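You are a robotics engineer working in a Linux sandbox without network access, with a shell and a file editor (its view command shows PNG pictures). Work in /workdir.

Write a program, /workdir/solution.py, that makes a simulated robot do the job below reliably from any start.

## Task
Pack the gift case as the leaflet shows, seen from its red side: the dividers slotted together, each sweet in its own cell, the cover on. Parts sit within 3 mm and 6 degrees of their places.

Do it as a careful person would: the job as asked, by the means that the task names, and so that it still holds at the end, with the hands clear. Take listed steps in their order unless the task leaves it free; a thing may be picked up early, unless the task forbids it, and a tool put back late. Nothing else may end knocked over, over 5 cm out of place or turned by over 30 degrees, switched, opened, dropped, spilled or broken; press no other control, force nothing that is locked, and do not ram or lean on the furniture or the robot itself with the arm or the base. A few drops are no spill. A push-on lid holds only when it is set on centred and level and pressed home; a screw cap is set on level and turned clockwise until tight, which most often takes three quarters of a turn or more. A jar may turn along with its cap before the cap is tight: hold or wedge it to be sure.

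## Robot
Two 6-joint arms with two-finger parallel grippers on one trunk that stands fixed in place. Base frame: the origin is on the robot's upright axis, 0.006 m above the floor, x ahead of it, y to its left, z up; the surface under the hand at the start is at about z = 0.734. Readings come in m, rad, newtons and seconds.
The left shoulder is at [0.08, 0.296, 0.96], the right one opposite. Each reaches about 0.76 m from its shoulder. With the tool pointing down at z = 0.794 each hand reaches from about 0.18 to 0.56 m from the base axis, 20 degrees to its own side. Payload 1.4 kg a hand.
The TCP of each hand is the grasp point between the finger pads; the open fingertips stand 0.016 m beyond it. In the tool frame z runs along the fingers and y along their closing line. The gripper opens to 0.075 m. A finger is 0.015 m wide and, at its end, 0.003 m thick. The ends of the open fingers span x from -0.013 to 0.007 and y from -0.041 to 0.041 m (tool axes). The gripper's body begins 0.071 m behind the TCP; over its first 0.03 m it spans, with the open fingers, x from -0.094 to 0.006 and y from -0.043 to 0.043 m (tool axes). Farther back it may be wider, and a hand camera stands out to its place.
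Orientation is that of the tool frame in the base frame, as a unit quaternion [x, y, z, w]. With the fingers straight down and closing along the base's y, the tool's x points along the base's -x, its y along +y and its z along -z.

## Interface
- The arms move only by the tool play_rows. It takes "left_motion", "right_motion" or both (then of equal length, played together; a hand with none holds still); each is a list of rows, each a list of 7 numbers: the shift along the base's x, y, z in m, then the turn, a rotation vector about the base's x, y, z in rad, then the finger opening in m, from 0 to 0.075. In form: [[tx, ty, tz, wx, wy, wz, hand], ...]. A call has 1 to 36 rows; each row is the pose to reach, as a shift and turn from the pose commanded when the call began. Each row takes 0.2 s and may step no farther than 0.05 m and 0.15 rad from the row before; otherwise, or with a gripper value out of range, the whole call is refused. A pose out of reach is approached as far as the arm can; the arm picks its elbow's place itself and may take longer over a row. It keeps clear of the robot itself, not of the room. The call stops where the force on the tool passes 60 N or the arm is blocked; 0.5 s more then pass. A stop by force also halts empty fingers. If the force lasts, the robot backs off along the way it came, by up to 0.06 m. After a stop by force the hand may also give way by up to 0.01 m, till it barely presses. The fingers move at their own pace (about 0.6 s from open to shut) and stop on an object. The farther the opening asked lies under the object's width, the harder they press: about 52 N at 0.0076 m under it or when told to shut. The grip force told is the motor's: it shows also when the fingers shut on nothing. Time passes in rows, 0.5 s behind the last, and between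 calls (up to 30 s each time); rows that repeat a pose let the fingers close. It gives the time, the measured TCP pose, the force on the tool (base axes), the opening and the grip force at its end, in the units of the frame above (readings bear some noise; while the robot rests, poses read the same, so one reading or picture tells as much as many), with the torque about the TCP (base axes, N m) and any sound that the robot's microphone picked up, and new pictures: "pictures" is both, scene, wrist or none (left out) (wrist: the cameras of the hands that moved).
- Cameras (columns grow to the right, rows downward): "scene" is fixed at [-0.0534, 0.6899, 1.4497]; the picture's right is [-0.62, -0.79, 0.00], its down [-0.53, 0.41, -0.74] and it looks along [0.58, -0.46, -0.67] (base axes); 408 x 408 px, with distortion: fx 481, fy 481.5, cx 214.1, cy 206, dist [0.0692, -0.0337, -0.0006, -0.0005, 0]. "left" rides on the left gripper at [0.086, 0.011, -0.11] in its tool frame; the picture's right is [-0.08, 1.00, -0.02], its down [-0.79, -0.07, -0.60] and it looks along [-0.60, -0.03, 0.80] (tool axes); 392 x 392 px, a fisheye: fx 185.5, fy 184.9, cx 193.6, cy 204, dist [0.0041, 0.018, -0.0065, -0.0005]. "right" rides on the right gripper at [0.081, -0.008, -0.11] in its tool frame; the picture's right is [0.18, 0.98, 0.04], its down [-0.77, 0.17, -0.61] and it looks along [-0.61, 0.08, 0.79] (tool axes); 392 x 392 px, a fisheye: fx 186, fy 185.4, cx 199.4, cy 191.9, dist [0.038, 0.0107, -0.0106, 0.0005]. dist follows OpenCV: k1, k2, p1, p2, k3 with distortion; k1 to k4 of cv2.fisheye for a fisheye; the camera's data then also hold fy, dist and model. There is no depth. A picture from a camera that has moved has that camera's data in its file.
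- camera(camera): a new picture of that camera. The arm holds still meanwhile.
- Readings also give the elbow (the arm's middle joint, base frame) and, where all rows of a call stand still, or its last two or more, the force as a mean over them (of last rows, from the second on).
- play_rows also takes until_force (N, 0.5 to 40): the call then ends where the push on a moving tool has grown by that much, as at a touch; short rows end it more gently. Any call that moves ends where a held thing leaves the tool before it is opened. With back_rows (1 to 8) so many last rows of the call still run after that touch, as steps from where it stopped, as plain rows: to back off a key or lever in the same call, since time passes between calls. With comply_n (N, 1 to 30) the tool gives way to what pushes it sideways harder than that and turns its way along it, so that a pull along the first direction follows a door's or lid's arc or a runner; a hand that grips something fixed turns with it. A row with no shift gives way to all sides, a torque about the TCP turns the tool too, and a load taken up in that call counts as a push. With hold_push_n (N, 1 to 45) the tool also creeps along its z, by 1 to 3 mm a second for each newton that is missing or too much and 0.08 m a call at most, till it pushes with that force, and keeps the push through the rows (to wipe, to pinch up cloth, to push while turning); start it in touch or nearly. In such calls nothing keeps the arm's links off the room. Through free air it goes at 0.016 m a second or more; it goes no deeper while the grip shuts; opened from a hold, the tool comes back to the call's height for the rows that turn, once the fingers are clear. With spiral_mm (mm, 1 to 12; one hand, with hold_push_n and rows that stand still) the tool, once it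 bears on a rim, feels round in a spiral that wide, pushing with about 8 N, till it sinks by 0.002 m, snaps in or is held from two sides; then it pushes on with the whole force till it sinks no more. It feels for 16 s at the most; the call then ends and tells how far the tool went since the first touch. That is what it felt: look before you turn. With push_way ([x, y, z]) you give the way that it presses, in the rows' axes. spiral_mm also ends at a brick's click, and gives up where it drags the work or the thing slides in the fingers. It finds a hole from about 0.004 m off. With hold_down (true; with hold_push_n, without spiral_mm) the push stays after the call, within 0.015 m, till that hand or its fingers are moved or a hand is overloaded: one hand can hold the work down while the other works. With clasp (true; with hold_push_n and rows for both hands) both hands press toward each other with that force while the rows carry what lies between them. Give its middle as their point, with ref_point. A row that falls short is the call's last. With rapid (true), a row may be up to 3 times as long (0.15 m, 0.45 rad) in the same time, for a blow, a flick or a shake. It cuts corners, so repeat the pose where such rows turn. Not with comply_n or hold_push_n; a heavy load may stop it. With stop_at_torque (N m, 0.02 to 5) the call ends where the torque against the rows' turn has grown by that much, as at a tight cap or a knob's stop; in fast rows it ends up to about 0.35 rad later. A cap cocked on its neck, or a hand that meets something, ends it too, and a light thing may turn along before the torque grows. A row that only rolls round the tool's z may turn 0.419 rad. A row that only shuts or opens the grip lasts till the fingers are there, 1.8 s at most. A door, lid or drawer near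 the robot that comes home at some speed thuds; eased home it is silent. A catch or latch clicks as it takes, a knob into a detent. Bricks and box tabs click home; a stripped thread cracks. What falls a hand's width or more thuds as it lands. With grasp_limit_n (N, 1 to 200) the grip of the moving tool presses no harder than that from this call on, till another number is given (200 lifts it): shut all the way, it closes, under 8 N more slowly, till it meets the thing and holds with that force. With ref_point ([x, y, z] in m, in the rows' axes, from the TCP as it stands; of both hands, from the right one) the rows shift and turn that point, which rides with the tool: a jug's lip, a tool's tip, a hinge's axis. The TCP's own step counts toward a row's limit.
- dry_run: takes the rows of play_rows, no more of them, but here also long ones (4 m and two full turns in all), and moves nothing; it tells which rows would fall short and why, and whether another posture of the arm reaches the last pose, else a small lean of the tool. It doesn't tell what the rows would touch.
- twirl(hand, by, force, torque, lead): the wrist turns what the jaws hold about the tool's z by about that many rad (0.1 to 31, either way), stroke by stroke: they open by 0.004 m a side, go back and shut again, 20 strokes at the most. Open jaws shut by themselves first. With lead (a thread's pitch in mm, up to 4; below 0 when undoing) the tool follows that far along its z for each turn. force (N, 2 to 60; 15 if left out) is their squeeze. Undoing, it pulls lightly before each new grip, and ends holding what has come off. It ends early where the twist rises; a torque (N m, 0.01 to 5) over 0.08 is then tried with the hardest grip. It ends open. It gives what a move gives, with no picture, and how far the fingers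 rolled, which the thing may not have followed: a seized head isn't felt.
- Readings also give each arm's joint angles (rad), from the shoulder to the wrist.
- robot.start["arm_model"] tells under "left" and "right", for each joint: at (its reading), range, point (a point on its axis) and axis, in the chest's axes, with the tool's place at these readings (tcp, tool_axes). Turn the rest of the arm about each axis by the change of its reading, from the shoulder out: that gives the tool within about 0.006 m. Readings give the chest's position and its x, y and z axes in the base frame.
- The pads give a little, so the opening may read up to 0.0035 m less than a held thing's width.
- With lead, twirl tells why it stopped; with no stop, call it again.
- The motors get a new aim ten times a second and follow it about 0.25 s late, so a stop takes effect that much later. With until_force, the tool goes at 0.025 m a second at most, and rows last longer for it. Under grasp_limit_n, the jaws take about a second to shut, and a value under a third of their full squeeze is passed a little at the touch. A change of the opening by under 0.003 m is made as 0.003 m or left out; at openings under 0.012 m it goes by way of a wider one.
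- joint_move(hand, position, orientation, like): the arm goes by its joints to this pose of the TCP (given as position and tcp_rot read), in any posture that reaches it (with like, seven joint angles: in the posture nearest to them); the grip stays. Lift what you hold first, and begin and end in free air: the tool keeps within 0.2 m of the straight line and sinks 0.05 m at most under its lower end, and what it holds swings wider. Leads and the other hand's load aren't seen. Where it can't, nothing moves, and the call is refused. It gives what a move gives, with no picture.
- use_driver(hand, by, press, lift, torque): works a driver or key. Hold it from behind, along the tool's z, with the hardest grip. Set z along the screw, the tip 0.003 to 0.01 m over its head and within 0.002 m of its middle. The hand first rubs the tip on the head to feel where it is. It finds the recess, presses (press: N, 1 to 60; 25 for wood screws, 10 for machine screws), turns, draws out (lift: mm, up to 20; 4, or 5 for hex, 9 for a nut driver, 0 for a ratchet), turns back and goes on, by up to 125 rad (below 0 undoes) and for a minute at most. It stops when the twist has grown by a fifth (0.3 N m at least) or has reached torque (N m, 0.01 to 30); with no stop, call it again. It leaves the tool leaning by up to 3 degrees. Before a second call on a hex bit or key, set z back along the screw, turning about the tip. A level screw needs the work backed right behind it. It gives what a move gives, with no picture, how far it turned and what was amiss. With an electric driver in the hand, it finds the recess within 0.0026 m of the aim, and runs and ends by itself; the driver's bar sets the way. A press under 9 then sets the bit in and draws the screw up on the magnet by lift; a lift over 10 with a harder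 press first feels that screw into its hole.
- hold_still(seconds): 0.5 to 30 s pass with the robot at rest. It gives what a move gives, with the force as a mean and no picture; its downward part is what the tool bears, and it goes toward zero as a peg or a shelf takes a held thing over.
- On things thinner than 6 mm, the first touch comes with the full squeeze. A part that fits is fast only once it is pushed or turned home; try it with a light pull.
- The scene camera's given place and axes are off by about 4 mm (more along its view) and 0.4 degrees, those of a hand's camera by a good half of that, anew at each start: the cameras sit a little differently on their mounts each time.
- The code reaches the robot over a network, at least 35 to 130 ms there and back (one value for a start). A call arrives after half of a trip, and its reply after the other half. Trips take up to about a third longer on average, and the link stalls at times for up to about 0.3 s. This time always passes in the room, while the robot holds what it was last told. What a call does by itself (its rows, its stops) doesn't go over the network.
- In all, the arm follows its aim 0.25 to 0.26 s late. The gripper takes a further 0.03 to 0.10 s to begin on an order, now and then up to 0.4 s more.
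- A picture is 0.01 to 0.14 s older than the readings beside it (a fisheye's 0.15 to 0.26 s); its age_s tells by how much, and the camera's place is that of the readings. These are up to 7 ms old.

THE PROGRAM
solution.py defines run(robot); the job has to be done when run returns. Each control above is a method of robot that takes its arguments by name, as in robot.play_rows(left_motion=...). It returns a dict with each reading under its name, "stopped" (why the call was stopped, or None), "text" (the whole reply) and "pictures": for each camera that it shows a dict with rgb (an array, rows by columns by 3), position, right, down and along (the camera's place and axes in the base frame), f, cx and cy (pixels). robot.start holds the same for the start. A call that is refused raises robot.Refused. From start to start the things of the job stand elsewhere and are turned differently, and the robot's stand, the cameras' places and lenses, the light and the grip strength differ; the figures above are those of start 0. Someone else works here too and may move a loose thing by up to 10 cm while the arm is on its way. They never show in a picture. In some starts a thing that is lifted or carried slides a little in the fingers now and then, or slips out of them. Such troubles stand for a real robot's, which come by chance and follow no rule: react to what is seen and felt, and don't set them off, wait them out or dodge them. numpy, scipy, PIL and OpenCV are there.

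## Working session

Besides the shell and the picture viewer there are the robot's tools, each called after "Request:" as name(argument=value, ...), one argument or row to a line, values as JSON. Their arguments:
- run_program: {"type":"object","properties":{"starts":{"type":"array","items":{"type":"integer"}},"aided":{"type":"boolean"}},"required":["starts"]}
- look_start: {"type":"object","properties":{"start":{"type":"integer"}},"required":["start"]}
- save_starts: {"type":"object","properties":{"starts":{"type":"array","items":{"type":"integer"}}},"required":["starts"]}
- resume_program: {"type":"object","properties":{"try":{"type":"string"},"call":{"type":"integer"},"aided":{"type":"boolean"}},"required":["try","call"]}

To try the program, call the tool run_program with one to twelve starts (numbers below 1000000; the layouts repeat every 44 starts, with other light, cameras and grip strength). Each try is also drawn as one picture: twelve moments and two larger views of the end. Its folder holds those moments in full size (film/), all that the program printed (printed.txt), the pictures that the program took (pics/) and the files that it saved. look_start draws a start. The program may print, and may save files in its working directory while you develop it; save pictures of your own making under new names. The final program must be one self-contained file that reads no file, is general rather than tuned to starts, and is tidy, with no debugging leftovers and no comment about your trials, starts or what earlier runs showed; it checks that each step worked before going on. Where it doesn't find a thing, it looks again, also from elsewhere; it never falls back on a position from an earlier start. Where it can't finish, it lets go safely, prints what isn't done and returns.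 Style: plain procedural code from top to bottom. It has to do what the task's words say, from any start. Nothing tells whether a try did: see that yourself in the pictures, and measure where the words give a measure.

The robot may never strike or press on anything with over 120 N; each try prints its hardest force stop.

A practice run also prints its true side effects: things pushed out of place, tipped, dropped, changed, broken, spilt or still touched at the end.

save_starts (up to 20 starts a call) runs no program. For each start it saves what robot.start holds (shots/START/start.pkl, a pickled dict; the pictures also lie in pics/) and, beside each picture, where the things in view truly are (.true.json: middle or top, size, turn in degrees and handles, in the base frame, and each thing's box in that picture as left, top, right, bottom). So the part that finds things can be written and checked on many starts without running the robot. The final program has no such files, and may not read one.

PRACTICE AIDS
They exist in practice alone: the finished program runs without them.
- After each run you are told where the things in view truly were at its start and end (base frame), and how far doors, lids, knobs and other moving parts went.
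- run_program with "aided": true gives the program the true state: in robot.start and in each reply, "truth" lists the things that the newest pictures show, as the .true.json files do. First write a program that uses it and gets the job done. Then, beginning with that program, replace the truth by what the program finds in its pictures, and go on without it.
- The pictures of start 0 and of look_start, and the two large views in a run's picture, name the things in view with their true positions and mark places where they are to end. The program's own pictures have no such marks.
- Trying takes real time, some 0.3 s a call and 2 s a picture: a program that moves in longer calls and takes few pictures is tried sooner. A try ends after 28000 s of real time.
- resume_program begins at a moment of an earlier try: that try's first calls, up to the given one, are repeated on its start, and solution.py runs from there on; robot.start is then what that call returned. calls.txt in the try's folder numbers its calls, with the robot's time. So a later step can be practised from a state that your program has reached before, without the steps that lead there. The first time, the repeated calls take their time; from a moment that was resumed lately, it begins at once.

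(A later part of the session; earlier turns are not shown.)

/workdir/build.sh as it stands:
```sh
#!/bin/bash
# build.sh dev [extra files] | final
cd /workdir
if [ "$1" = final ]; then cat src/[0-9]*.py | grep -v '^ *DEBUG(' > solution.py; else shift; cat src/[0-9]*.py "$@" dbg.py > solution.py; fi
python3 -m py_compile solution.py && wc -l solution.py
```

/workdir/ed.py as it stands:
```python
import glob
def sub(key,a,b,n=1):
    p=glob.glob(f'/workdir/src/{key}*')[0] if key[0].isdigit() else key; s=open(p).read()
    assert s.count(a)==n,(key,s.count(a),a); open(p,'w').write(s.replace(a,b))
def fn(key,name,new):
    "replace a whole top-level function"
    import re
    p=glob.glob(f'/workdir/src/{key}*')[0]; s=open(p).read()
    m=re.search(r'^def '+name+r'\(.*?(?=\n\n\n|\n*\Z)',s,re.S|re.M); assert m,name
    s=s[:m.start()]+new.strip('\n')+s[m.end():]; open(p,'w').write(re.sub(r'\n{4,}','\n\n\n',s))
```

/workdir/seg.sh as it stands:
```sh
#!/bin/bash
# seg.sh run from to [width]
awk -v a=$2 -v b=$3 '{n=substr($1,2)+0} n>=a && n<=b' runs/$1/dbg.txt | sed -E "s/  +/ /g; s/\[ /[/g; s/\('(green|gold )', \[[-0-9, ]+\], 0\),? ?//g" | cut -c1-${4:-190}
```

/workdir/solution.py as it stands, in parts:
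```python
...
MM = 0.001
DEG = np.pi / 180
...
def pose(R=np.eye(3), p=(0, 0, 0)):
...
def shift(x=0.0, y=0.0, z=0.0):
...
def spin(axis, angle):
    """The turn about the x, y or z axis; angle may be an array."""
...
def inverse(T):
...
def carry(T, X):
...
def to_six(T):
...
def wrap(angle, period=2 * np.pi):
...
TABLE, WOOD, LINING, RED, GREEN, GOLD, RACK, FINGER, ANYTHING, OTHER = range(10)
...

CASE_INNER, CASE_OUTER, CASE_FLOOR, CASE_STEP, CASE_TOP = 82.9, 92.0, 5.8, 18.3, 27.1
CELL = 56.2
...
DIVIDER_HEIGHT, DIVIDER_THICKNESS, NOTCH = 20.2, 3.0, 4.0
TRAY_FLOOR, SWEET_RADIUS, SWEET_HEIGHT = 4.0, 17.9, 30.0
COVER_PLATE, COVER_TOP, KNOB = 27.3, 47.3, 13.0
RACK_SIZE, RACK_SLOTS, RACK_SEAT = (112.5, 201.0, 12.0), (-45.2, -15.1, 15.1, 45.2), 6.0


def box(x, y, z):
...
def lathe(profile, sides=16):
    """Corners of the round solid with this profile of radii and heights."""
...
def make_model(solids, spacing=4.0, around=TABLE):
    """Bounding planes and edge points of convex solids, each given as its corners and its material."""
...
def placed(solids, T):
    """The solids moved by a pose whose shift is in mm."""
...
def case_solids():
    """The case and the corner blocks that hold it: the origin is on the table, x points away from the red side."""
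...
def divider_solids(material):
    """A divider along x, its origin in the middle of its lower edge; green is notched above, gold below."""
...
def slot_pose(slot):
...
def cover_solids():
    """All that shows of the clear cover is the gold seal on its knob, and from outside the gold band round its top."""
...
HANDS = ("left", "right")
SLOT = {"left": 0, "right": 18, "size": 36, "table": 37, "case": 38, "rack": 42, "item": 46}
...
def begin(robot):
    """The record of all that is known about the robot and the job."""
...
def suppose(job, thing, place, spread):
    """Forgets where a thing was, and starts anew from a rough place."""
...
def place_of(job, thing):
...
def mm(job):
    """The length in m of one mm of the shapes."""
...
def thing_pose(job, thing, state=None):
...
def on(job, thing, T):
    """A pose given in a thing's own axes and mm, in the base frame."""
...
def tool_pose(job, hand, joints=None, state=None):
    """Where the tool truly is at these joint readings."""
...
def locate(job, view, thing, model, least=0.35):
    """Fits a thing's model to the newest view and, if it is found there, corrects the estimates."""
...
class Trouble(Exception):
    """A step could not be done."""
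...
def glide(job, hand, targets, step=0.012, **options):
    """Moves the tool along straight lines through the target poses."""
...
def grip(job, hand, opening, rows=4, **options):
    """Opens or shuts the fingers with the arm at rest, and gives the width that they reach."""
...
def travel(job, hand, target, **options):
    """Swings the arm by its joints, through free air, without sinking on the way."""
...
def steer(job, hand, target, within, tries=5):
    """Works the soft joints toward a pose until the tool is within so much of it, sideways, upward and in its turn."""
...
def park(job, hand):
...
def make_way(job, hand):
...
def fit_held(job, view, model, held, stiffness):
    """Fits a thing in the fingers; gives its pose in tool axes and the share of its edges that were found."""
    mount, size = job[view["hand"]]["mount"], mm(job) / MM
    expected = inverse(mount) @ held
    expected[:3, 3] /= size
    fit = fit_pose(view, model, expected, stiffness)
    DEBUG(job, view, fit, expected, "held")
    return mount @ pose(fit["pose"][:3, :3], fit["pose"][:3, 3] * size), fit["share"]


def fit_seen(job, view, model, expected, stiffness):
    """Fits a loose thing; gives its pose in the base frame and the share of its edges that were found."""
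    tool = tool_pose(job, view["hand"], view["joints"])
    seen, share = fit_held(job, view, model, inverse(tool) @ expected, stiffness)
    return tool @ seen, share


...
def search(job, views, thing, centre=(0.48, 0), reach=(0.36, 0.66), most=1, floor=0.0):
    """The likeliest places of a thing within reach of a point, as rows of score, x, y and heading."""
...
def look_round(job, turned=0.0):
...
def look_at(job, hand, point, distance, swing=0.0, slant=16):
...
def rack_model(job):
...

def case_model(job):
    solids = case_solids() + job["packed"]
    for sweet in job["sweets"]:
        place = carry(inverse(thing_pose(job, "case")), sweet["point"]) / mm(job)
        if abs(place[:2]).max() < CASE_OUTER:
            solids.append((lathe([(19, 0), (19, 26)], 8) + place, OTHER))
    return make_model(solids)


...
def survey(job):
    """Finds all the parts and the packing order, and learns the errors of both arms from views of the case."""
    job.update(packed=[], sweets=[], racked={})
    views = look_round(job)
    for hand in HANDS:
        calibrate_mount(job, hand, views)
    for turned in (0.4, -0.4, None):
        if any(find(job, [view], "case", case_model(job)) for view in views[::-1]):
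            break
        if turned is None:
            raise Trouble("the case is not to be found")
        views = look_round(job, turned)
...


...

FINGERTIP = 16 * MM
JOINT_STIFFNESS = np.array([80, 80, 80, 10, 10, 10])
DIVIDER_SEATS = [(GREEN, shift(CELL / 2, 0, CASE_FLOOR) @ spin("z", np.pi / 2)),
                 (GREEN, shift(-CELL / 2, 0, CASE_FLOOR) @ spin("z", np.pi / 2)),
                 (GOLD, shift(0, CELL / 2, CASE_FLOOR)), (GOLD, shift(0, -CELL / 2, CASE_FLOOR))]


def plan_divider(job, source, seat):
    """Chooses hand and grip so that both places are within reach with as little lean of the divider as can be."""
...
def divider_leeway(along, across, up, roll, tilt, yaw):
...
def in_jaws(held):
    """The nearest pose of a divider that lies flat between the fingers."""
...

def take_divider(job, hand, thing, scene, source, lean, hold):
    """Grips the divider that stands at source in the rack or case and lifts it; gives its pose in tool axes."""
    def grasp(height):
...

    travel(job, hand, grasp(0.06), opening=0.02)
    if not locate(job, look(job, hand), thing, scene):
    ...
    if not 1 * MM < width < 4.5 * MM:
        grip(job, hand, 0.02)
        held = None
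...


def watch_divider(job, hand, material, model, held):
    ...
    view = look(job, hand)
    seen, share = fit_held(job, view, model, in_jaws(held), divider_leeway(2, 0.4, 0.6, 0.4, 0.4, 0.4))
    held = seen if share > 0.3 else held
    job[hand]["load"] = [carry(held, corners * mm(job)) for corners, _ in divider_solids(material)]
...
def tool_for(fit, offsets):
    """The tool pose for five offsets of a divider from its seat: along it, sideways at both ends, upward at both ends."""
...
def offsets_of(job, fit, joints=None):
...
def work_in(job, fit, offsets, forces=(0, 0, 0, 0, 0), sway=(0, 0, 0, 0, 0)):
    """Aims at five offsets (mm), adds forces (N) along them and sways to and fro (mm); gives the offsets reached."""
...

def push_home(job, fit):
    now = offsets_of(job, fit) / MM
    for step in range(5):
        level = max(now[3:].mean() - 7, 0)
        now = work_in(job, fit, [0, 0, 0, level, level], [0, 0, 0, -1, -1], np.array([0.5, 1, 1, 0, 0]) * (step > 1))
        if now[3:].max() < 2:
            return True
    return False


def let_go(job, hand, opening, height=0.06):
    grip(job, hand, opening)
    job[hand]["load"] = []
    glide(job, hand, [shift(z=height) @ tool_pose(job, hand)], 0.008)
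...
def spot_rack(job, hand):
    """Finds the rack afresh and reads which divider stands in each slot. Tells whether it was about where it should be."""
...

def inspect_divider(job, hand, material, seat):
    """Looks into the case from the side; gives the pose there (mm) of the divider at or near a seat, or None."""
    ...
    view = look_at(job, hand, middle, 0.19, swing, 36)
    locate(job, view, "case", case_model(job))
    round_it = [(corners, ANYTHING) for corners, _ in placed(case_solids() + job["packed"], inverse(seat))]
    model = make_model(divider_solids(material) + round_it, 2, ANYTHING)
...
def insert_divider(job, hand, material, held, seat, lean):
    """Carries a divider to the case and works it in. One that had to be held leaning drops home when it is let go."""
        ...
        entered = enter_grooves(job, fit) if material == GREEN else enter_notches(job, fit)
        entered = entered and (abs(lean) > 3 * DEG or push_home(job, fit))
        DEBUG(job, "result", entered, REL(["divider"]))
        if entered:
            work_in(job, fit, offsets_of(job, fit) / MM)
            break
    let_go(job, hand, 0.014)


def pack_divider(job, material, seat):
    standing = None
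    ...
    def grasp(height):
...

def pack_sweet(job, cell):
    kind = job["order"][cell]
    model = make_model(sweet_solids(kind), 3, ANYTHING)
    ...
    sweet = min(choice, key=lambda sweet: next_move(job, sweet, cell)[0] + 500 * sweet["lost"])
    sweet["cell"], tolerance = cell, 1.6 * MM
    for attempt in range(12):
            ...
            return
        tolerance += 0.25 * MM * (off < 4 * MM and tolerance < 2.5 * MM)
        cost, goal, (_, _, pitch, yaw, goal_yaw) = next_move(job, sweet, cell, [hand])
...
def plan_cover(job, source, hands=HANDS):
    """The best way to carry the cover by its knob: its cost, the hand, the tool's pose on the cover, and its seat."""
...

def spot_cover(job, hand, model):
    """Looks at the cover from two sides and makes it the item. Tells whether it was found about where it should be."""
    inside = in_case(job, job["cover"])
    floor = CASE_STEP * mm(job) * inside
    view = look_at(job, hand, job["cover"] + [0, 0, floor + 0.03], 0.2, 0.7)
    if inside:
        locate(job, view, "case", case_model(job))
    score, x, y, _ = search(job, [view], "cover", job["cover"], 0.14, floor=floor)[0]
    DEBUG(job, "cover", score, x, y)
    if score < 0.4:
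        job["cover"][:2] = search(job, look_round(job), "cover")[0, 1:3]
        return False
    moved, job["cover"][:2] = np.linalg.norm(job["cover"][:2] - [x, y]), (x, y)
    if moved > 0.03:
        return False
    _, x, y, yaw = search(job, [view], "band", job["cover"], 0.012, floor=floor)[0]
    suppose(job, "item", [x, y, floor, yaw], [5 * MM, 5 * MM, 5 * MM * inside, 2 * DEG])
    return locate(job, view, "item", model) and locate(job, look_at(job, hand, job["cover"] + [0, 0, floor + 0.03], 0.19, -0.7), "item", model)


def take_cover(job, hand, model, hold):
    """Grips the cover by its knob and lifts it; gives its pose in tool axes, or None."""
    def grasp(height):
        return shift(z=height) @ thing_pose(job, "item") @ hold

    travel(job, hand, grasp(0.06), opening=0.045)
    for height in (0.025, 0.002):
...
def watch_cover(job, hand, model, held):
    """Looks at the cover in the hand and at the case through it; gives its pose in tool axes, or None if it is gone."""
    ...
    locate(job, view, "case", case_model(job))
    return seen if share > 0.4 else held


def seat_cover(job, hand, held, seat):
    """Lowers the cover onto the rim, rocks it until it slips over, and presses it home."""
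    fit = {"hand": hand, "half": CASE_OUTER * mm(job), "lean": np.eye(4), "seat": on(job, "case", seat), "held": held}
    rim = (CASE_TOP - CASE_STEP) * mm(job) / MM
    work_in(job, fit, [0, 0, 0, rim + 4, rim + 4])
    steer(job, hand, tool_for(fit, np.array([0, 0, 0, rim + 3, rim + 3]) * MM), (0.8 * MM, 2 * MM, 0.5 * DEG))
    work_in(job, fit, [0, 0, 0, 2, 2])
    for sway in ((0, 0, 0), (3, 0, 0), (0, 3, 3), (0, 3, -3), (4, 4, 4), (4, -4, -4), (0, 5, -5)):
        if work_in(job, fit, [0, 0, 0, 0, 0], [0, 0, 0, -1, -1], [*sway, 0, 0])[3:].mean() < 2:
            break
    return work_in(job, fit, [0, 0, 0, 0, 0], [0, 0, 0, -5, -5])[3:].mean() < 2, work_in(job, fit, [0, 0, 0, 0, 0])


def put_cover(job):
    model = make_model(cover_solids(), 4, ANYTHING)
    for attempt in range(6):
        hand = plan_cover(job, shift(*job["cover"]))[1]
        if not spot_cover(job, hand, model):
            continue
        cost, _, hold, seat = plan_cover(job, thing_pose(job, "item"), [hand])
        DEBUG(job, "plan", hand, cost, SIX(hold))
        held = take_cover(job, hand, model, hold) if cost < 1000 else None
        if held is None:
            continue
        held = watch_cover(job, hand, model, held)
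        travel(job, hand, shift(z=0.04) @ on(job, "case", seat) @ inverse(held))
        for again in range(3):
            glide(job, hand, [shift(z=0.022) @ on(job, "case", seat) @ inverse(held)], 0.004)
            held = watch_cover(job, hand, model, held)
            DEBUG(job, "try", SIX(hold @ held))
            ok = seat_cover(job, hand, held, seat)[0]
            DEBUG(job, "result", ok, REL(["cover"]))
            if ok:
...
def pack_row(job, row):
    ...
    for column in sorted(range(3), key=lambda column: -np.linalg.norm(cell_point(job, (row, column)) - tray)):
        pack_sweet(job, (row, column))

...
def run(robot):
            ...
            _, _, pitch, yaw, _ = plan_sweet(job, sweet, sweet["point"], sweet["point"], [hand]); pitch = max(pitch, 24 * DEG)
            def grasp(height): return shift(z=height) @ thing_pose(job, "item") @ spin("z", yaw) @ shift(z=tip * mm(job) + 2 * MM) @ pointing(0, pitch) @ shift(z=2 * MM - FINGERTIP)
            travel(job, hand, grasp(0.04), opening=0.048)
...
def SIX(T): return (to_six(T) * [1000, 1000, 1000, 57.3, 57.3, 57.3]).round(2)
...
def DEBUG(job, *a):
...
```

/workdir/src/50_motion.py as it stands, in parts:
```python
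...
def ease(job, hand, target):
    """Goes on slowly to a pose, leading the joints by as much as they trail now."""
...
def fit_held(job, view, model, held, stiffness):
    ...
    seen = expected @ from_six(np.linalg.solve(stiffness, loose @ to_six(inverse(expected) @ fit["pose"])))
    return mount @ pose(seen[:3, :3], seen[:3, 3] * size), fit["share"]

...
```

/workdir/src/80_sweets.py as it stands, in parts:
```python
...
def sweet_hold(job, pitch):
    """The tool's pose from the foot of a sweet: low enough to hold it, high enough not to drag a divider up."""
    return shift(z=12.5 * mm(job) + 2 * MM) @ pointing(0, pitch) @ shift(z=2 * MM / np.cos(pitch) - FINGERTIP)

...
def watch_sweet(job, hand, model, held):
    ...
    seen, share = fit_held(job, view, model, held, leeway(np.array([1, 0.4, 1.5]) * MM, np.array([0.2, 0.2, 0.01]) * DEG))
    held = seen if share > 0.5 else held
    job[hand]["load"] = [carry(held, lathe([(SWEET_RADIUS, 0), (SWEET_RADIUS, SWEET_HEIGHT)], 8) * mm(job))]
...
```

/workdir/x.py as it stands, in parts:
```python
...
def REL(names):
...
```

```bash
cd /workdir && python3 - <<'E'
from ed import *
sub('80','2 * MM / np.cos(pitch) - FINGERTIP','2 * MM - FINGERTIP')
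sub('50','''    """Fits a thing in the fingers; gives its pose in tool axes and the share of its edges that were found."""
    mount''','''    """Fits a thing that is in or near the fingers; its poses are in tool axes."""
    mount''')
sub('50','return mount @ pose(seen[:3, :3], seen[:3, 3] * size), fit["share"]','return dict(fit, pose=mount @ pose(seen[:3, :3], seen[:3, 3] * size))')
fn('50','fit_seen','')
sub('70','''    seen, share = fit_held(job, view, model, in_jaws(held), divider_leeway(2, 0.4, 0.6, 0.4, 0.4, 0.4))
    held = seen if share > 0.3 else held''','''    fit = fit_held(job, view, model, in_jaws(held), divider_leeway(2, 0.4, 0.6, 0.4, 0.4, 0.4))
    held = fit["pose"] if fit["share"] > 0.3 else held''')
sub('80','''    seen, share = fit_held(''','''    fit = fit_held(''')
sub('80','held = seen if share > 0.5 else held','held = fit["pose"] if fit["share"] > 0.5 else held')
sub('85','''    seen, share = fit_held(''','''    fit = fit_held(''')
sub('85','return seen if share > 0.4 else held','return fit["pose"] if fit["share"] > 0.4 else held')
sub('85','''    locate(job, view, "case", case_model(job))
    return fit''','''    locate(job, view, "case", case_model(job), 0.25)
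    return fit''')

seats='''DIVIDER_SEATS = [(GREEN, shift(CELL / 2, 0, CASE_FLOOR) @ spin("z", np.pi / 2)),
                 (GREEN, shift(-CELL / 2, 0, CASE_FLOOR) @ spin("z", np.pi / 2)),
                 (GOLD, shift(0, CELL / 2, CASE_FLOOR)), (GOLD, shift(0, -CELL / 2, CASE_FLOOR))]
'''
sub('70',seats,''); sub('70','FINGERTIP = 16 * MM\n\n\n','')
sub('20','TRAY_FLOOR, SWEET',seats+'TRAY_FLOOR, SWEET')
sub('20','45.2), 6.0\n','45.2), 6.0\nFINGERTIP = 16 * MM\n')
fn('65','case_model','''
def case_and_contents(job):
    solids = case_solids()
    for material, seat in (DIVIDER_SEATS[number] for number in job["packed"]):
        solids += placed(divider_solids(material), seat)
    for sweet in job["sweets"]:
        if in_case(job, sweet["point"]):
            solids.append((lathe([(19, 0), (19, 26)], 8) + carry(inverse(thing_pose(job, "case")), sweet["point"]) / mm(job), OTHER))
    return solids


def case_model(job):
    return make_model(case_and_contents(job))


def in_case(job, point):
    return abs(carry(inverse(thing_pose(job, "case")), point)[:2]).max() < CASE_OUTER * mm(job)
''')
fn('80','in_case','')
sub('65','packed=[]','packed=set()')
fn('70','push_home','''
def push_home(job, fit):
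    """Pushes a divider down as far as its lean allows, and tells whether it then stands in line with its seat."""
    goal = max((CASE_TOP - CASE_FLOOR) * mm(job) / MM - 1 / (abs(fit["lean"][2, 1]) + 0.01), 0)
    now, side = offsets_of(job, fit) / MM, 0
    for step in range(5):
        level = max(now[3:].mean() - 7, goal)
        now = work_in(job, fit, [0, side, side, level, level], [0, 0, 0, -1, -1], np.array([0.5, 1, 1, 0, 0]) * (step > 1))
        if now[3:].max() < goal + 2 and abs(now[1:3]).max() < 3.5:
            return True
        side = np.clip(side - now[1:3].mean() / 2, -4, 4)
    return False
''')
fn('70','inspect_divider','''
def inspect_divider(job, hand, material, seat, distance):
    """Looks along a seat, then across it; gives the pose in the case (mm) of the divider at or near it, or None."""
    round_it = [(corners, OTHER if own == OTHER else ANYTHING) for corners, own in placed(case_and_contents(job), inverse(seat))]
    model = make_model(divider_solids(material) + round_it, 2, ANYTHING)
    way = carry(inverse(on(job, "case", seat)), job[hand]["links"]["root"])
    standing, stiffness = seat, divider_leeway(1, 4, 6, 4, 3, 2)
    for angle, slant in ((0, 20), (np.pi / 2, 44)):
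        swing = np.clip(wrap(angle - np.arctan2(way[1], way[0]), np.pi), -1, 1)
        view = look_at(job, hand, on(job, "case", seat)[:3, 3], distance, swing, slant)
        locate(job, view, "case", case_model(job))
        fit = fit_held(job, view, model, inverse(tool_pose(job, hand)) @ on(job, "case", standing), stiffness)
        standing, stiffness = inverse(thing_pose(job, "case")) @ tool_pose(job, hand) @ fit["pose"], stiffness + fit["information"] / 8
        standing[:3, 3] /= mm(job)
        DEBUG(job, "inspect", fit["share"], to_six(inverse(seat) @ standing) * [1, 1, 1, 57, 57, 57], REL(["divider"]))
    return standing if fit["share"] > 0.45 else None


def is_home(seat, standing):
    ends = box((-80, 80), [0], [DIVIDER_HEIGHT / 2])
    return abs(carry(inverse(seat) @ standing, ends) - ends).max() < 3
''')
sub('70','''        entered = entered and (abs(lean) > 3 * DEG or push_home(job, fit))
        DEBUG(job, "result", entered, REL(["divider"]))
        if entered:
            work_in(job, fit, offsets_of(job, fit) / MM)
            break
''','''        DEBUG(job, "result", entered, REL(["divider"]))
        if entered and push_home(job, fit):
            break
''')
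sub('70','    let_go(job, hand, 0.014)','    let_go(job, hand, 0.013)')
sub('70','''    travel(job, hand, grasp(0.06), opening=0.02)''','''    opening = 0.013 if any(in_case(job, sweet["point"]) for sweet in job["sweets"]) else 0.02
    travel(job, hand, grasp(0.06), opening=opening)''')
sub('70','grip(job, hand, 0.02)','grip(job, hand, opening)')
fn('70','pack_divider','''
def pack_divider(job, number):
    """Slots a divider in. Once it has left the rack, it is looked for in the case first, and set right if need be."""
    material, seat = DIVIDER_SEATS[number]
    taken = number in job["packed"]
    job["packed"].discard(number)
    needed = sum(DIVIDER_SEATS[k][0] == material for k in range(len(DIVIDER_SEATS)) if k not in job["packed"])
    hand = plan_divider(job, on(job, "rack", slot_pose(1)), on(job, "case", seat))[0]
    for attempt in range(10):
        thing, source = "case", inspect_divider(job, hand, material, seat, 0.17 + 0.02 * (attempt % 3)) if taken else None
        if source is None:
            slots = [slot for slot in job["racked"] if job["racked"][slot] == material] if spot_rack(job, hand) else []
            if len(slots) < (needed if taken else 1):
                continue
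            thing, source = "rack", min(map(slot_pose, slots), key=lambda slot: on(job, "rack", slot)[0, 3])
        elif is_home(seat, source):
            job["packed"].add(number)
            return
        hand, hold, ((side, lean), (seat_side, seat_lean)) = plan_divider(job, on(job, thing, source), on(job, "case", seat))
        make_way(job, hand)
        held = take_divider(job, hand, thing, source @ spin("z", side), lean, hold)
        if held is not None:
            taken = True
            insert_divider(job, hand, material, held, seat @ spin("z", seat_side), seat_lean)
    raise Trouble("a divider could not be found, taken or slotted in")
''')
sub('70','def take_divider(job, hand, thing, scene, source, lean, hold):','def take_divider(job, hand, thing, source, lean, hold):')
sub('70','''    opening = 0.013 if any''','''    scene = rack_model(job) if thing == "rack" else case_model(job)
    opening = 0.013 if any''')

# cover
sub('20','COVER_PLATE, COVER_TOP, KNOB = 27.3, 47.3, 13.0','COVER_PLATE, COVER_TOP, KNOB, COVER_SEAT = 27.3, 47.3, 13.0, 19.2')
sub('85','CASE_STEP','COVER_SEAT',3)
fn('85','spot_cover','''
def spot_cover(job, hand, model):
    """Looks at the cover from two sides and makes it the item. Tells whether it was found about where it should be."""
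    def view_from(swing, slant):
        view = look_at(job, hand, job["cover"] + [0, 0, floor + 0.03], 0.195, swing, slant)
        if inside:
            locate(job, view, "case", case_model(job), 0.25)
        return view

    inside = in_case(job, job["cover"])
    floor = COVER_SEAT * mm(job) * inside
    view = view_from(0.7, 16)
    score, x, y, _ = search(job, [view], "cover", job["cover"], 0.14, floor=floor)[0]
    DEBUG(job, "cover", score, x, y)
    if score < 0.4 and not inside:
        job["cover"][:2] = search(job, look_round(job), "cover")[0, 1:3]
        return False
    if score >= 0.4:
        moved, job["cover"][:2] = np.linalg.norm(job["cover"][:2] - [x, y]), (x, y)
        if moved > 0.03:
            return False
    _, x, y, yaw = search(job, [view], "band", job["cover"], 0.012, floor=floor)[0]
    place = [*job["cover"][:2], floor, place_of(job, "case")[3]] if inside else [x, y, floor, yaw]
    suppose(job, "item", place, [5 * MM, 5 * MM, 4 * MM * inside, 2 * DEG])
    return locate(job, view, "item", model) and locate(job, view_from(-0.7, 44 if inside else 16), "item", model)
''')
fn('85','seat_cover','''
def seat_cover(job, hand, held, seat):
    """Lowers the cover onto the rim, rocks it until it slips over, and presses it home."""
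    fit = {"hand": hand, "half": CASE_OUTER * mm(job), "lean": np.eye(4), "seat": on(job, "case", seat), "held": held}
    rim = (CASE_TOP - COVER_SEAT) * mm(job) / MM
    steer(job, hand, tool_for(fit, np.array([0, 0, 0, rim + 5, rim + 5]) * MM), (0.8 * MM, 3 * MM, 0.5 * DEG))
    ease(job, hand, tool_for(fit, np.array([0, 0, 0, 2, 2]) * MM))
    DEBUG(job, "now", offsets_of(job, fit) / MM)
    for sway in ((0, 0, 0), (3, 0, 0), (0, 3, 3), (0, 3, -3), (4, 4, 4), (4, -4, -4), (0, 5, -5)):
        if work_in(job, fit, [0, 0, 0, 0, 0], [0, 0, 0, -1, -1], [*sway, 0, 0])[3:].mean() < 1.5:
            return work_in(job, fit, [0, 0, 0, 0, 0], [0, 0, 0, -5, -5])[3:].mean() < 1.5
    return False


def lay_cover(job, hand, model, held, seat):
    """Carries the cover to the case and seats it, unless it slips out on the way."""
    for move, height in ((travel, 0.04), (ease, 0.022), (ease, 0.026), (ease, 0.026)):
        if job[hand]["width"] < 8 * MM:
            return
        move(job, hand, shift(z=height) @ on(job, "case", seat) @ inverse(held))
        job["cover"][:2] = (tool_pose(job, hand) @ held)[:2, 3]
        held = watch_cover(job, hand, model, held)
        DEBUG(job, "try")
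        if held is None or move is ease and seat_cover(job, hand, held, seat):
            return
''')
fn('85','put_cover','''
def put_cover(job):
    model = make_model(cover_solids(), 4, ANYTHING)
    for attempt in range(8):
        hand = plan_cover(job, shift(*job["cover"]))[1]
        if not spot_cover(job, hand, model):
            continue
        off = place_of(job, "item") - place_of(job, "case") - [0, 0, COVER_SEAT * mm(job), 0]
        DEBUG(job, "result", off * [1000, 1000, 1000, 57.3], REL(["cover"]))
        if abs(off[:3]).max() < 2.5 * MM and abs(wrap(off[3], np.pi / 2)) < 2 * DEG:
            return
        cost, _, hold, seat = plan_cover(job, thing_pose(job, "item"), [hand])
        DEBUG(job, "plan", hand, cost, SIX(hold))
        held = take_cover(job, hand, model, hold) if cost < 1000 else None
        if held is not None:
            lay_cover(job, hand, model, held, seat)
            let_go(job, hand, 0.045)
    raise Trouble("the cover could not be found, reached or seated")
''')

fn('90','run','''
def check_packing(job):
    """Looks once more at all that later steps may have disturbed, and sets it right."""
    for number, (material, _) in enumerate(DIVIDER_SEATS):
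        if material == GOLD:
            pack_divider(job, number)
    for cell in np.ndindex(3, 3):
        pack_sweet(job, cell, 2.3 * MM)


def set_down(job, hand):
    """Lowers whatever a hand still holds until it touches, and lets go."""
    if job[hand]["opening"] == 0:
        drop = tool_pose(job, hand)[2, 3] - job["state"][SLOT["table"]] - 0.025
        glide(job, hand, [shift(z=-drop) @ tool_pose(job, hand)], 0.004, until_force=5)
        let_go(job, hand, job[hand]["width"] + 0.012)


def run(robot):
    job = begin(robot)
    steps = [("finding the parts", survey, ())]
    steps += [(f"{'green' if seat[0] == GREEN else 'gold'} divider", pack_divider, (number,)) for number, seat in enumerate(DIVIDER_SEATS)]
    steps += [(f"{name} row of sweets", pack_row, (row,)) for row, name in ((2, "back"), (1, "middle"), (0, "front"))]
    steps += [("last check of the packing", check_packing, ()), ("cover", put_cover, ())]
    for done, (_, step, arguments) in enumerate(steps):
        DEBUG(job, "STEP", _)
        try:
            step(job, *arguments)
        except (Trouble, robot.Refused) as trouble:
            print(f"Stopped: {trouble}. Not done: {', '.join(name for name, _, _ in steps[done:])}.")
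            break
    for hand in HANDS:
        set_down(job, hand)
        park(job, hand)
    DEBUG(job, "END", REL([""]))
''')
sub('90','pack_sweet(job, (row, column))','pack_sweet(job, (row, column), 1.7 * MM)')
sub('80','def pack_sweet(job, cell):\n','def pack_sweet(job, cell, tolerance):\n    """Brings a sweet of the right kind to a cell, and shifts it there until it is seen to stand in the middle."""\n')
sub('80','sweet["cell"], tolerance = cell, 1.6 * MM','sweet["cell"] = cell')
sub('80','tolerance += 0.25 * MM * (off < 4 * MM and tolerance < 2.5 * MM)','tolerance = min(tolerance + 0.15 * MM * (off < SAME_CELL), 2.6 * MM)')
fn('10','heading','')
E
python3 names.py | grep -v "unused local"; ./build.sh dev x.py; grep -n "^# ---" -B3 solution.py | grep -v "^--" | awk 'length($0)>6' | head -30 | cut -c1-60
```

```text
unused: ['heading']
1694 solution.py
4-from scipy.spatial import ConvexHull
5-from scipy.spatial.transform import Rotation
7:# --------------------------------------------------------
69-    return spin("z", yaw) @ spin("x", lean) @ spin("y", n
72:# -------------------------------------------------------
115-    return np.stack(values, -1).reshape(uv.shape[:-1] + 
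118:# ------------------------------------------------------
171-    return q, np.minimum(room, a + b - span)
174:# ------------------------------------------------------
314-    return solids + [box((-95, 6), (-50, 50), (-90, -63)
317:# ------------------------------------------------------
498-    return np.outer(sight, sight)
501:# ------------------------------------------------------
616-    return fit["share"] >= least
619:# ------------------------------------------------------
792-    return dict(fit, pose=mount @ pose(seen[:3, :3], see
795:# ------------------------------------------------------
908-    return order
911:# ------------------------------------------------------
1042-    job["cover"] = np.r_[search(job, views, "cover")[0,
1045:# -----------------------------------------------------
1288-    raise Trouble("a divider could not be found, taken 
1291:# -----------------------------------------------------
1480-    raise Trouble("a sweet could not be found, reached 
1483:# -----------------------------------------------------
1604-    raise Trouble("the cover could not be found, reache
1607:# -----------------------------------------------------
```

```bash
cd /workdir && python3 - <<'E'
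from ed import *
sub('85','((travel, 0.04), (ease, 0.022), (ease, 0.026), (ease, 0.026))','[(travel, 0.04)] + 3 * [(glide, 0.024)]')
sub('85','move is ease','move is glide')
E
./build.sh dev x.py; python3 names.py | grep -v "unused local"
```

```text
1694 solution.py
unused: []
```

Request:
run_program(
  starts=[20,7,25,9,36,0],
  aided=true,
)

```text
start 20: the program ran to its end; ended at 599 s after 315 calls; force stops 0; side effects: sweet punch broken; picture: runs/016_start20/film.png
truly, at the start (base frame, m): green divider middle [0.353, -0.297, 0.745], turned -89.0 degrees; gold divider middle [0.409, -0.296, 0.745], turned -89.0 degrees; green divider middle [0.381, -0.296, 0.745], turned -89.0 degrees; gold divider middle [0.437, -0.295, 0.745], turned -89.0 degrees; beehive sweet middle [0.554, 0.279, 0.749], turned -80.0 degrees; punch cake middle [0.497, 0.173, 0.747], turned 172.0 degrees; jam biscuit middle [0.402, 0.307, 0.745], turned -15.0 degrees; rum ball middle [0.546, 0.204, 0.748], turned 143.0 degrees; marzipan dome middle [0.456, 0.315, 0.748], turned 38.0 degrees; punch cake middle [0.452, 0.236, 0.747], turned -47.0 degrees; jam biscuit middle [0.395, 0.198, 0.745], turned 105.0 degrees; rum ball middle [0.391, 0.246, 0.748], turned -149.0 degrees; beehive sweet middle [0.45, 0.165, 0.749], turned -13.0 degrees; clear cover middle [0.553, -0.323, 0.752], turned -92.0 degrees; gift case middle [0.466, -0.061, 0.743], turned -90.0 degrees; divider rack middle [0.395, -0.296, 0.736], turned -89.0 degrees
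truly, at the end (base frame, m): green divider middle [0.492, -0.063, 0.744], turned -90.0 degrees; gold divider middle [0.466, -0.036, 0.744], turned -180.0 degrees; green divider middle [0.44, -0.063, 0.744], turned -90.0 degrees; gold divider middle [0.466, -0.089, 0.744], turned -180.0 degrees; beehive sweet middle [0.554, 0.279, 0.749], turned -80.0 degrees; punch cake middle [0.497, 0.173, 0.747], turned 172.0 degrees; jam biscuit middle [0.402, 0.307, 0.745], turned -15.0 degrees; rum ball middle [0.546, 0.204, 0.748], turned 143.0 degrees; marzipan dome middle [0.457, 0.315, 0.748], turned 38.0 degrees; punch cake middle [0.509, 0.238, 0.747], turned -51.0 degrees; jam biscuit middle [0.518, -0.113, 0.746], turned 91.0 degrees; rum ball middle [0.392, 0.246, 0.748], turned -149.0 degrees; beehive sweet middle [0.45, 0.165, 0.749], turned -13.0 degrees; clear cover middle [0.553, -0.323, 0.752], turned -92.0 degrees; divider rack middle [0.395, -0.296, 0.736], turned -89.0 degrees; sweets tray middle [0.467, 0.241, 0.735], turned -99.0 degrees
Stopped: a sweet could not be found, reached or set in its cell. Not done: back row of sweets, middle row of sweets, front row of sweets, last check of the packing, cover.

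start 7: the program ran to its end; ended at 593 s after 304 calls; force stops 0; side effects: none; picture: runs/016_start7/film.png
truly, at the start (base frame, m): green divider middle [0.435, -0.165, 0.751], turned -73.0 degrees; gold divider middle [0.496, -0.147, 0.751], turned -73.0 degrees; green divider middle [0.466, -0.156, 0.751], turned -73.0 degrees; gold divider middle [0.527, -0.138, 0.751], turned -73.0 degrees; beehive sweet middle [0.589, 0.484, 0.754], turned 118.0 degrees; punch cake middle [0.565, 0.294, 0.753], turned 136.0 degrees; jam biscuit middle [0.485, 0.36, 0.75], turned -79.0 degrees; rum ball middle [0.608, 0.339, 0.754], turned -33.0 degrees; marzipan dome middle [0.52, 0.496, 0.753], turned -108.0 degrees; punch cake middle [0.47, 0.452, 0.753], turned 14.0 degrees; jam biscuit middle [0.44, 0.408, 0.75], turned 146.0 degrees; rum ball middle [0.637, 0.391, 0.754], turned -64.0 degrees; beehive sweet middle [0.542, 0.386, 0.754], turned 44.0 degrees; clear cover middle [0.75, -0.217, 0.759], turned -78.0 degrees; divider rack middle [0.481, -0.152, 0.741], turned -73.0 degrees; gift case middle [0.583, 0.099, 0.749], turned -87.0 degrees
truly, at the end (base frame, m): green divider middle [0.611, 0.1, 0.75], turned -87.0 degrees; gold divider middle [0.58, 0.128, 0.75], turned 3.0 degrees; green divider middle [0.551, 0.098, 0.75], turned -88.0 degrees; gold divider middle [0.582, 0.069, 0.75], turned 2.0 degrees; beehive sweet middle [0.589, 0.484, 0.754], turned 118.0 degrees; punch cake middle [0.565, 0.294, 0.753], turned 136.0 degrees; jam biscuit middle [0.485, 0.36, 0.75], turned -79.0 degrees; rum ball middle [0.608, 0.339, 0.754], turned -33.0 degrees; marzipan dome middle [0.52, 0.496, 0.753], turned -108.0 degrees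; punch cake middle [0.505, 0.426, 0.753], turned 13.0 degrees; jam biscuit middle [0.44, 0.408, 0.75], turned 146.0 degrees; rum ball middle [0.637, 0.391, 0.754], turned -64.0 degrees; beehive sweet middle [0.542, 0.386, 0.754], turned 44.0 degrees; clear cover middle [0.75, -0.217, 0.759], turned -78.0 degrees; sweets tray middle [0.542, 0.402, 0.738], turned -129.0 degrees
Stopped: a sweet could not be found, reached or set in its cell. Not done: back row of sweets, middle row of sweets, front row of sweets, last check of the packing, cover.

start 25: the program ran to its end; ended at 518 s after 201 calls; force stops 0; side effects: none; picture: runs/016_start25/film.png
truly, at the start (base frame, m): green divider middle [0.323, -0.102, 0.759], turned -107.0 degrees; gold divider middle [0.38, -0.119, 0.759], turned -107.0 degrees; green divider middle [0.351, -0.11, 0.759], turned -107.0 degrees; gold divider middle [0.408, -0.127, 0.759], turned -107.0 degrees; beehive sweet middle [0.534, -0.127, 0.762], turned -161.0 degrees; punch cake middle [0.66, -0.31, 0.76], turned 30.0 degrees; jam biscuit middle [0.649, -0.233, 0.758], turned -143.0 degrees; rum ball middle [0.597, -0.166, 0.761], turned 74.0 degrees; marzipan dome middle [0.579, -0.292, 0.761], turned 151.0 degrees; punch cake middle [0.545, -0.187, 0.76], turned 146.0 degrees; jam biscuit middle [0.513, -0.256, 0.758], turned -170.0 degrees; rum ball middle [0.667, -0.146, 0.761], turned -139.0 degrees; beehive sweet middle [0.6, -0.219, 0.762], turned -12.0 degrees; clear cover middle [0.44, 0.373, 0.766], turned 7.0 degrees; divider rack middle [0.365, -0.115, 0.749], turned -107.0 degrees; gift case middle [0.458, 0.13, 0.756], turned -83.0 degrees
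truly, at the end (base frame, m): green divider middle [0.485, 0.133, 0.758], turned -84.0 degrees; gold divider middle [0.454, 0.157, 0.758], turned 7.0 degrees; green divider middle [0.43, 0.127, 0.758], turned -83.0 degrees; gold divider middle [0.461, 0.103, 0.758], turned 7.0 degrees; beehive sweet middle [0.534, -0.127, 0.762], turned -161.0 degrees; punch cake middle [0.66, -0.31, 0.76], turned 30.0 degrees; jam biscuit middle [0.649, -0.233, 0.758], turned -143.0 degrees; rum ball middle [0.597, -0.166, 0.761], turned 74.0 degrees; marzipan dome middle [0.579, -0.292, 0.761], turned 151.0 degrees; punch cake middle [0.545, -0.187, 0.76], turned 146.0 degrees; jam biscuit middle [0.513, -0.256, 0.758], turned -170.0 degrees; rum ball middle [0.667, -0.146, 0.761], turned -139.0 degrees; beehive sweet middle [0.57, -0.224, 0.762], turned -11.0 degrees; clear cover middle [0.44, 0.373, 0.766], turned 7.0 degrees; divider rack middle [0.364, -0.114, 0.749], turned -107.0 degrees
Stopped: a sweet could not be found, reached or set in its cell. Not done: back row of sweets, middle row of sweets, front row of sweets, last check of the packing, cover.

start 9: the program ran to its end; ended at 750 s after 426 calls; force stops 0; side effects: none; picture: runs/016_start9/film.png
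truly, at the start (base frame, m): green divider middle [0.373, -0.323, 0.757], turned -111.0 degrees; gold divider middle [0.432, -0.345, 0.757], turned -111.0 degrees; green divider middle [0.402, -0.334, 0.757], turned -111.0 degrees; gold divider middle [0.461, -0.356, 0.757], turned -111.0 degrees; beehive sweet middle [0.504, 0.214, 0.76], turned 63.0 degrees; punch cake middle [0.496, 0.101, 0.758], turned 113.0 degrees; jam biscuit middle [0.453, 0.244, 0.756], turned -49.0 degrees; rum ball middle [0.536, 0.143, 0.76], turned -63.0 degrees; marzipan dome middle [0.44, 0.089, 0.759], turned 70.0 degrees; punch cake middle [0.459, 0.164, 0.758], turned 36.0 degrees; jam biscuit middle [0.376, 0.141, 0.756], turned -45.0 degrees; rum ball middle [0.42, 0.197, 0.76], turned -111.0 degrees; beehive sweet middle [0.566, 0.202, 0.76], turned -168.0 degrees; clear cover middle [0.616, -0.388, 0.765], turned -100.0 degrees; gift case middle [0.538, -0.111, 0.755], turned -93.0 degrees; divider rack middle [0.417, -0.34, 0.747], turned -111.0 degrees
truly, at the end (base frame, m): green divider middle [0.567, -0.113, 0.756], turned 87.0 degrees; gold divider middle [0.54, -0.083, 0.756], turned 177.0 degrees; green divider middle [0.509, -0.11, 0.756], turned -93.0 degrees; gold divider middle [0.536, -0.141, 0.756], turned 177.0 degrees; beehive sweet middle [0.504, 0.214, 0.76], turned 63.0 degrees; punch cake middle [0.596, -0.114, 0.76], turned 68.0 degrees; jam biscuit middle [0.453, 0.244, 0.756], turned -49.0 degrees; rum ball middle [0.536, 0.143, 0.76], turned -63.0 degrees; marzipan dome middle [0.538, -0.111, 0.76], turned 70.0 degrees; punch cake middle [0.535, -0.17, 0.76], turned -18.0 degrees; jam biscuit middle [0.594, -0.171, 0.758], turned -107.0 degrees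; rum ball middle [0.411, 0.124, 0.76], turned -112.0 degrees; beehive sweet middle [0.6, -0.054, 0.761], turned -161.0 degrees; clear cover middle [0.616, -0.388, 0.765], turned -100.0 degrees; divider rack middle [0.415, -0.339, 0.747], turned -112.0 degrees; sweets tray middle [0.472, 0.164, 0.744], turned -114.0 degrees
Stopped: a sweet could not be found, reached or set in its cell. Not done: middle row of sweets, front row of sweets, last check of the packing, cover.

start 36: the program ran to its end; ended at 570 s after 291 calls; force stops 0; side effects: none; picture: runs/016_start36/film.png
truly, at the start (base frame, m): green divider middle [0.414, -0.208, 0.752], turned -93.0 degrees; gold divider middle [0.472, -0.212, 0.752], turned -93.0 degrees; green divider middle [0.443, -0.21, 0.752], turned -93.0 degrees; gold divider middle [0.501, -0.213, 0.752], turned -93.0 degrees; beehive sweet middle [0.532, 0.439, 0.755], turned 33.0 degrees; punch cake middle [0.64, 0.411, 0.753], turned -130.0 degrees; jam biscuit middle [0.471, 0.44, 0.751], turned 179.0 degrees; rum ball middle [0.636, 0.33, 0.754], turned 112.0 degrees; marzipan dome middle [0.454, 0.296, 0.754], turned -180.0 degrees; punch cake middle [0.559, 0.256, 0.753], turned -107.0 degrees; jam biscuit middle [0.458, 0.362, 0.751], turned -166.0 degrees; rum ball middle [0.615, 0.247, 0.754], turned -63.0 degrees; beehive sweet middle [0.547, 0.334, 0.755], turned 171.0 degrees; clear cover middle [0.653, -0.279, 0.759], turned -76.0 degrees; divider rack middle [0.457, -0.211, 0.742], turned -93.0 degrees; gift case middle [0.598, 0.049, 0.749], turned -94.0 degrees
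truly, at the end (base frame, m): green divider middle [0.625, 0.046, 0.751], turned -94.0 degrees; gold divider middle [0.599, 0.076, 0.751], turned 175.0 degrees; green divider middle [0.57, 0.051, 0.751], turned -94.0 degrees; gold divider middle [0.596, 0.021, 0.751], turned 176.0 degrees; beehive sweet middle [0.532, 0.439, 0.755], turned 33.0 degrees; punch cake middle [0.64, 0.411, 0.753], turned -130.0 degrees; jam biscuit middle [0.471, 0.44, 0.751], turned 179.0 degrees; rum ball middle [0.636, 0.33, 0.754], turned 112.0 degrees; marzipan dome middle [0.454, 0.296, 0.754], turned -180.0 degrees; punch cake middle [0.559, 0.256, 0.753], turned -107.0 degrees; jam biscuit middle [0.458, 0.362, 0.751], turned -166.0 degrees; rum ball middle [0.615, 0.247, 0.754], turned -63.0 degrees; beehive sweet middle [0.547, 0.334, 0.755], turned 171.0 degrees; clear cover middle [0.653, -0.279, 0.759], turned -76.0 degrees; divider rack middle [0.458, -0.211, 0.742], turned -93.0 degrees; sweets tray middle [0.547, 0.345, 0.74], turned -92.0 degrees
Stopped: a sweet could not be found, reached or set in its cell. Not done: back row of sweets, middle row of sweets, front row of sweets, last check of the packing, cover.

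start 0: the program ran to its end; ended at 2344 s after 730 calls; force stops 0; side effects: none; picture: runs/016_start0/film.png
truly, at the start (base frame, m): green divider middle [0.441, -0.13, 0.749], turned -83.0 degrees; gold divider middle [0.499, -0.123, 0.749], turned -83.0 degrees; green divider middle [0.47, -0.126, 0.749], turned -83.0 degrees; gold divider middle [0.528, -0.119, 0.749], turned -83.0 degrees; beehive sweet middle [0.296, 0.398, 0.752], turned 42.0 degrees; punch cake middle [0.481, 0.285, 0.751], turned 52.0 degrees; jam biscuit middle [0.392, 0.391, 0.749], turned -2.0 degrees; rum ball middle [0.312, 0.263, 0.752], turned 33.0 degrees; marzipan dome middle [0.342, 0.325, 0.752], turned 34.0 degrees; punch cake middle [0.37, 0.273, 0.751], turned -133.0 degrees; jam biscuit middle [0.454, 0.346, 0.749], turned 59.0 degrees; rum ball middle [0.458, 0.414, 0.752], turned 134.0 degrees; beehive sweet middle [0.402, 0.335, 0.752], turned 142.0 degrees; clear cover middle [0.68, -0.239, 0.756], turned 86.0 degrees; sweets tray middle [0.389, 0.344, 0.738], turned -82.0 degrees; divider rack middle [0.484, -0.125, 0.74], turned -83.0 degrees
truly, at the end (base frame, m): green divider middle [0.545, 0.086, 0.751], turned -89.0 degrees; gold divider middle [0.498, -0.123, 0.749], turned -83.0 degrees; green divider middle [0.47, -0.126, 0.749], turned -83.0 degrees; gold divider middle [0.527, -0.119, 0.749], turned -83.0 degrees; beehive sweet middle [0.296, 0.398, 0.752], turned 42.0 degrees; punch cake middle [0.481, 0.285, 0.751], turned 52.0 degrees; jam biscuit middle [0.392, 0.391, 0.749], turned -2.0 degrees; rum ball middle [0.312, 0.263, 0.752], turned 33.0 degrees; marzipan dome middle [0.342, 0.325, 0.752], turned 34.0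 degrees; punch cake middle [0.37, 0.273, 0.751], turned -133.0 degrees; jam biscuit middle [0.454, 0.346, 0.749], turned 59.0 degrees; rum ball middle [0.458, 0.414, 0.752], turned 134.0 degrees; beehive sweet middle [0.402, 0.335, 0.752], turned 142.0 degrees; clear cover middle [0.68, -0.239, 0.756], turned 86.0 degrees; sweets tray middle [0.389, 0.344, 0.738], turned -82.0 degrees
Stopped: a divider could not be found, taken or slotted in. Not done: green divider, green divider, gold divider, gold divider, back row of sweets, middle row of sweets, front row of sweets, last check of the packing, cover.
```

```bash
cd /workdir && cat > brief.sh <<'E'
#!/bin/bash
# brief.sh run from to [width]: log without moves (but with stops)
awk -v a=$2 -v b=$3 '{n=substr($1,2)+0} n>=a && n<=b' runs/$1/dbg.txt | grep -vE " mv .* w [-0-9.e]+ [-0-9.]+ *$" | sed -E "s/ lag .* F / F /; s/  +/ /g; s/\[ /[/g; s/ \]/]/g; s/\('(green|gold )', \[[-0-9, ]+1[56]\], 0\),? ?//g; s/([0-9]\.[0-9])[0-9]([] ])/\1\2/2g" | cut -c1-${4:-130}
E
chmod +x brief.sh; grep STEP runs/016_*/dbg.txt | grep row | cut -c10-60; ./brief.sh 016_start20 160 225 | grep -v " sweet 1"; ./brief.sh 016_start25 170 175
```

```text
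start20/dbg.txt:[147] STEP back row of sweets
start25/dbg.txt:[154] STEP back row of sweets
start36/dbg.txt:[152] STEP back row of sweets
start7/dbg.txt:[169] STEP back row of sweets
start9/dbg.txt:[145] STEP back row of sweets
start9/dbg.txt:[272] STEP middle row of sweets
[164] fit held 0 90 [-0.49 -0.0 -0.2 -0.0 -0.0 -0.]
[164] fit case 0.65 747 [-0.6 -1.0 -1.3 -0.3 0.0 0.1]
[167] fit held 0 87 [-2.8 0.03 0.7 -0.0 -0.0 -0.]
[167] fit case 0.6 451 [-1.04 0.2 -0.4 -0.0 0. 0.0]
[175] now [1.2 0.55 3.3 -0.0 -0.3 0.1]
[180] fit case 0.78 749 [0.8 -4.2 2.5 0.2 -0.7 -0.5]
[180] fit item 0.97 95 [-2.9 -2.3 1.4 -0.0 -0.0 -0.0]
[180] result (2, 2) 12 [55. -55.5 5.8] 1.277 ('jam b', [56.0, -54.9, 17.2], 0)
[183] fit item 1 29 [-0.67 1.5 1.9 0.0 0.0 0.]
[183] result (2, 1) 11 [-16.1 325.2 4.1] 306.7 ('punch', [-15.1, 320.7, 18.3], 0)
[183] plan left 1.846 [28. -7.37 -44.8] [0. 0. 0.]
[186] fit item 0.9 50 [-2.82 1.2 -0.1 0.0 0.1 0.0]
[191] fit item 0.74 53 [-1.6 0.7 0.6 0.0 -0.0 0.0]
[192] grasp [-0.54 1.0] 0.5264
[198] fit item 0.72 25 [1.3 2.7 2.9 0.0 -0.0 -0.0]
[198] result (2, 1) 11 [-16.6 327.7 4.2] 309.1 ('punch', [-15.1, 320.7, 18.3], 1)
[198] plan left 1.853 [28. -7.36 -44.8] [0. 0. 0.]
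[201] fit item 0.62 50 [-1.7 0.6 0.0 0.0 0.0 0.0]
[205] fit item 0.57 51 [1.2 -0.6 -2.2 -0.0 0.0 -0.0]
[207] grasp [-0.07 0.8] -0.2429
[213] fit item 0.63 27 [1.6 0.7 -1.7 -0.0 -0.0 -0.0]
[213] result (2, 1) 11 [-15.5 330.5 3.9] 311.5 ('punch', [-15.1, 323.9, 18.3], 1)
[213] plan left 1.851 [28. -7.35 -44.8] [0. 0. 0.]
[216] fit item 0.64 50 [-0.8 0.4 -0.0 -0.0 0.0 0.0]
[219] fit item 0.53 53 [-2.8 1.2 1.2 -0.0 0.0 0.0]
[220] grasp [-0.65 0.8] 0.3573
[172] sweet 10 0.501 [95.8 -86.03]
```

```bash
cd /workdir && grep -H "grip<take_sweet" runs/016_*/dbg.txt runs/014_*/dbg.txt | sed -E 's/runs.(.*).dbg.txt:(\[[0-9]+\]).* w /\1 \2 /' | awk '{if($1!=p){printf "\n%s:",$1;p=$1}; printf " %s%.1f/%s",$2,$3*1000,$4}'; echo; ./seg.sh 016_start20 192 196 150; python3 crop.py 6 50 2.5 016_start20:164,167,191,198,205,219 
```

```text
016_start20: [160]32.2/4.1 [193]21.8/4.8 [208]21.3/5.2 [221]17.1/2.3 [247]18.8/3.2 [269]15.7/5.1
016_start9: [157]35.5/5.4 [190]35.9/4.8 [218]31.7/2.9 [253]36.3/4.7 [286]30.7/3.6 [315]31.5/3.1 [340]35.2/3.6
014_start20: [150]32.2/4.2 [174]31.6/7 [200]32.2/3.1 [229]27.7/2.9 [256]24.9/2.5 [257]37.8/0 [273]24.4/2.4 [274]37.5/0.1 [291]31.1/2.7 [322]30.0/4.7 [353]25.8/4.2 [378]25.2/3.9 [413]32.2/2.2 [457]27.2/3.6 [484]24.1/4.2 [485]38.1/0.1 [501]25.5/2.3 [526]29.7/5.9 [561]29.1/7.3
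014_start24: [240]36.5/2.8 [268]30.7/4.1 [291]31.7/3.4 [315]31.7/3.4 [341]35.8/5.9 [374]30.4/4.3 [399]31.4/2.8 [423]34.9/3.6 [448]35.5/2.3 [480]36.5/6.3 [510]36.2/6.5 [538]36.2/5.6 [572]36.2/5.3 [609]36.5/6.1 [647]35.8/7 [674]35.8/5.5 [704]35.2/5.7
014_start30: [149]34.0/4.2 [174]28.3/5.1 [200]33.6/6.6 [229]28.8/5.4 [249]29.0/4.5 [277]32.1/5.3 [309]34.0/7.5 [341]33.8/6.2 [366]34.4/2.9 [392]33.6/3.8 [426]33.2/7.1
[192] mv l steer<take_sweet [451.7 243.7 755.8] lag [1.5 0.8 2.6] [0 -5 -6 10 6 -1] F [0.6, 0.3, 1.2] w 0.044 0.1 
[192] grasp [-0.54 1.09] 0.5264
[193] mv l grip<take_sweet [451.7 242.9 755. ] lag [1.5 -0.1 1.8] [0 -5 1 -5 1 2] F [-1.1, 0.5, 3.1] w 0.0218 4.8 
[194] mv l let_go<take_sweet [452.1 242.5 755.1] lag [1.8 -0.8 1.9] [2 -4 -1 -4 2 2] F [-0.1, 0.2, 3.1] w 0.0218 4.5 
[195] mv l grip<let_go [452.1 242.5 755.1] lag [1.9 -0.7 1.9] [1 -4 -1 -3 2 2] F [-0.3, -0.2, 0.6] w 0.0437 0.1 
[196] mv l glide<rise [449.6 242.5 801.7] lag [-2.4 0.1 -3.3] [2 3 10 -9 4 -1] F [-0.9, 0.3, -0.4] w 0.0437 0.1 Traceback (most recent call last):
  File "/workdir/crop.py", line 5, in <module>
    cols,half,sc=map(int,sys.argv[1:4]); ims=[];names=[]
    ^^^^^^^^^^^^
ValueError: invalid literal for int() with base 10: '2.5'
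```

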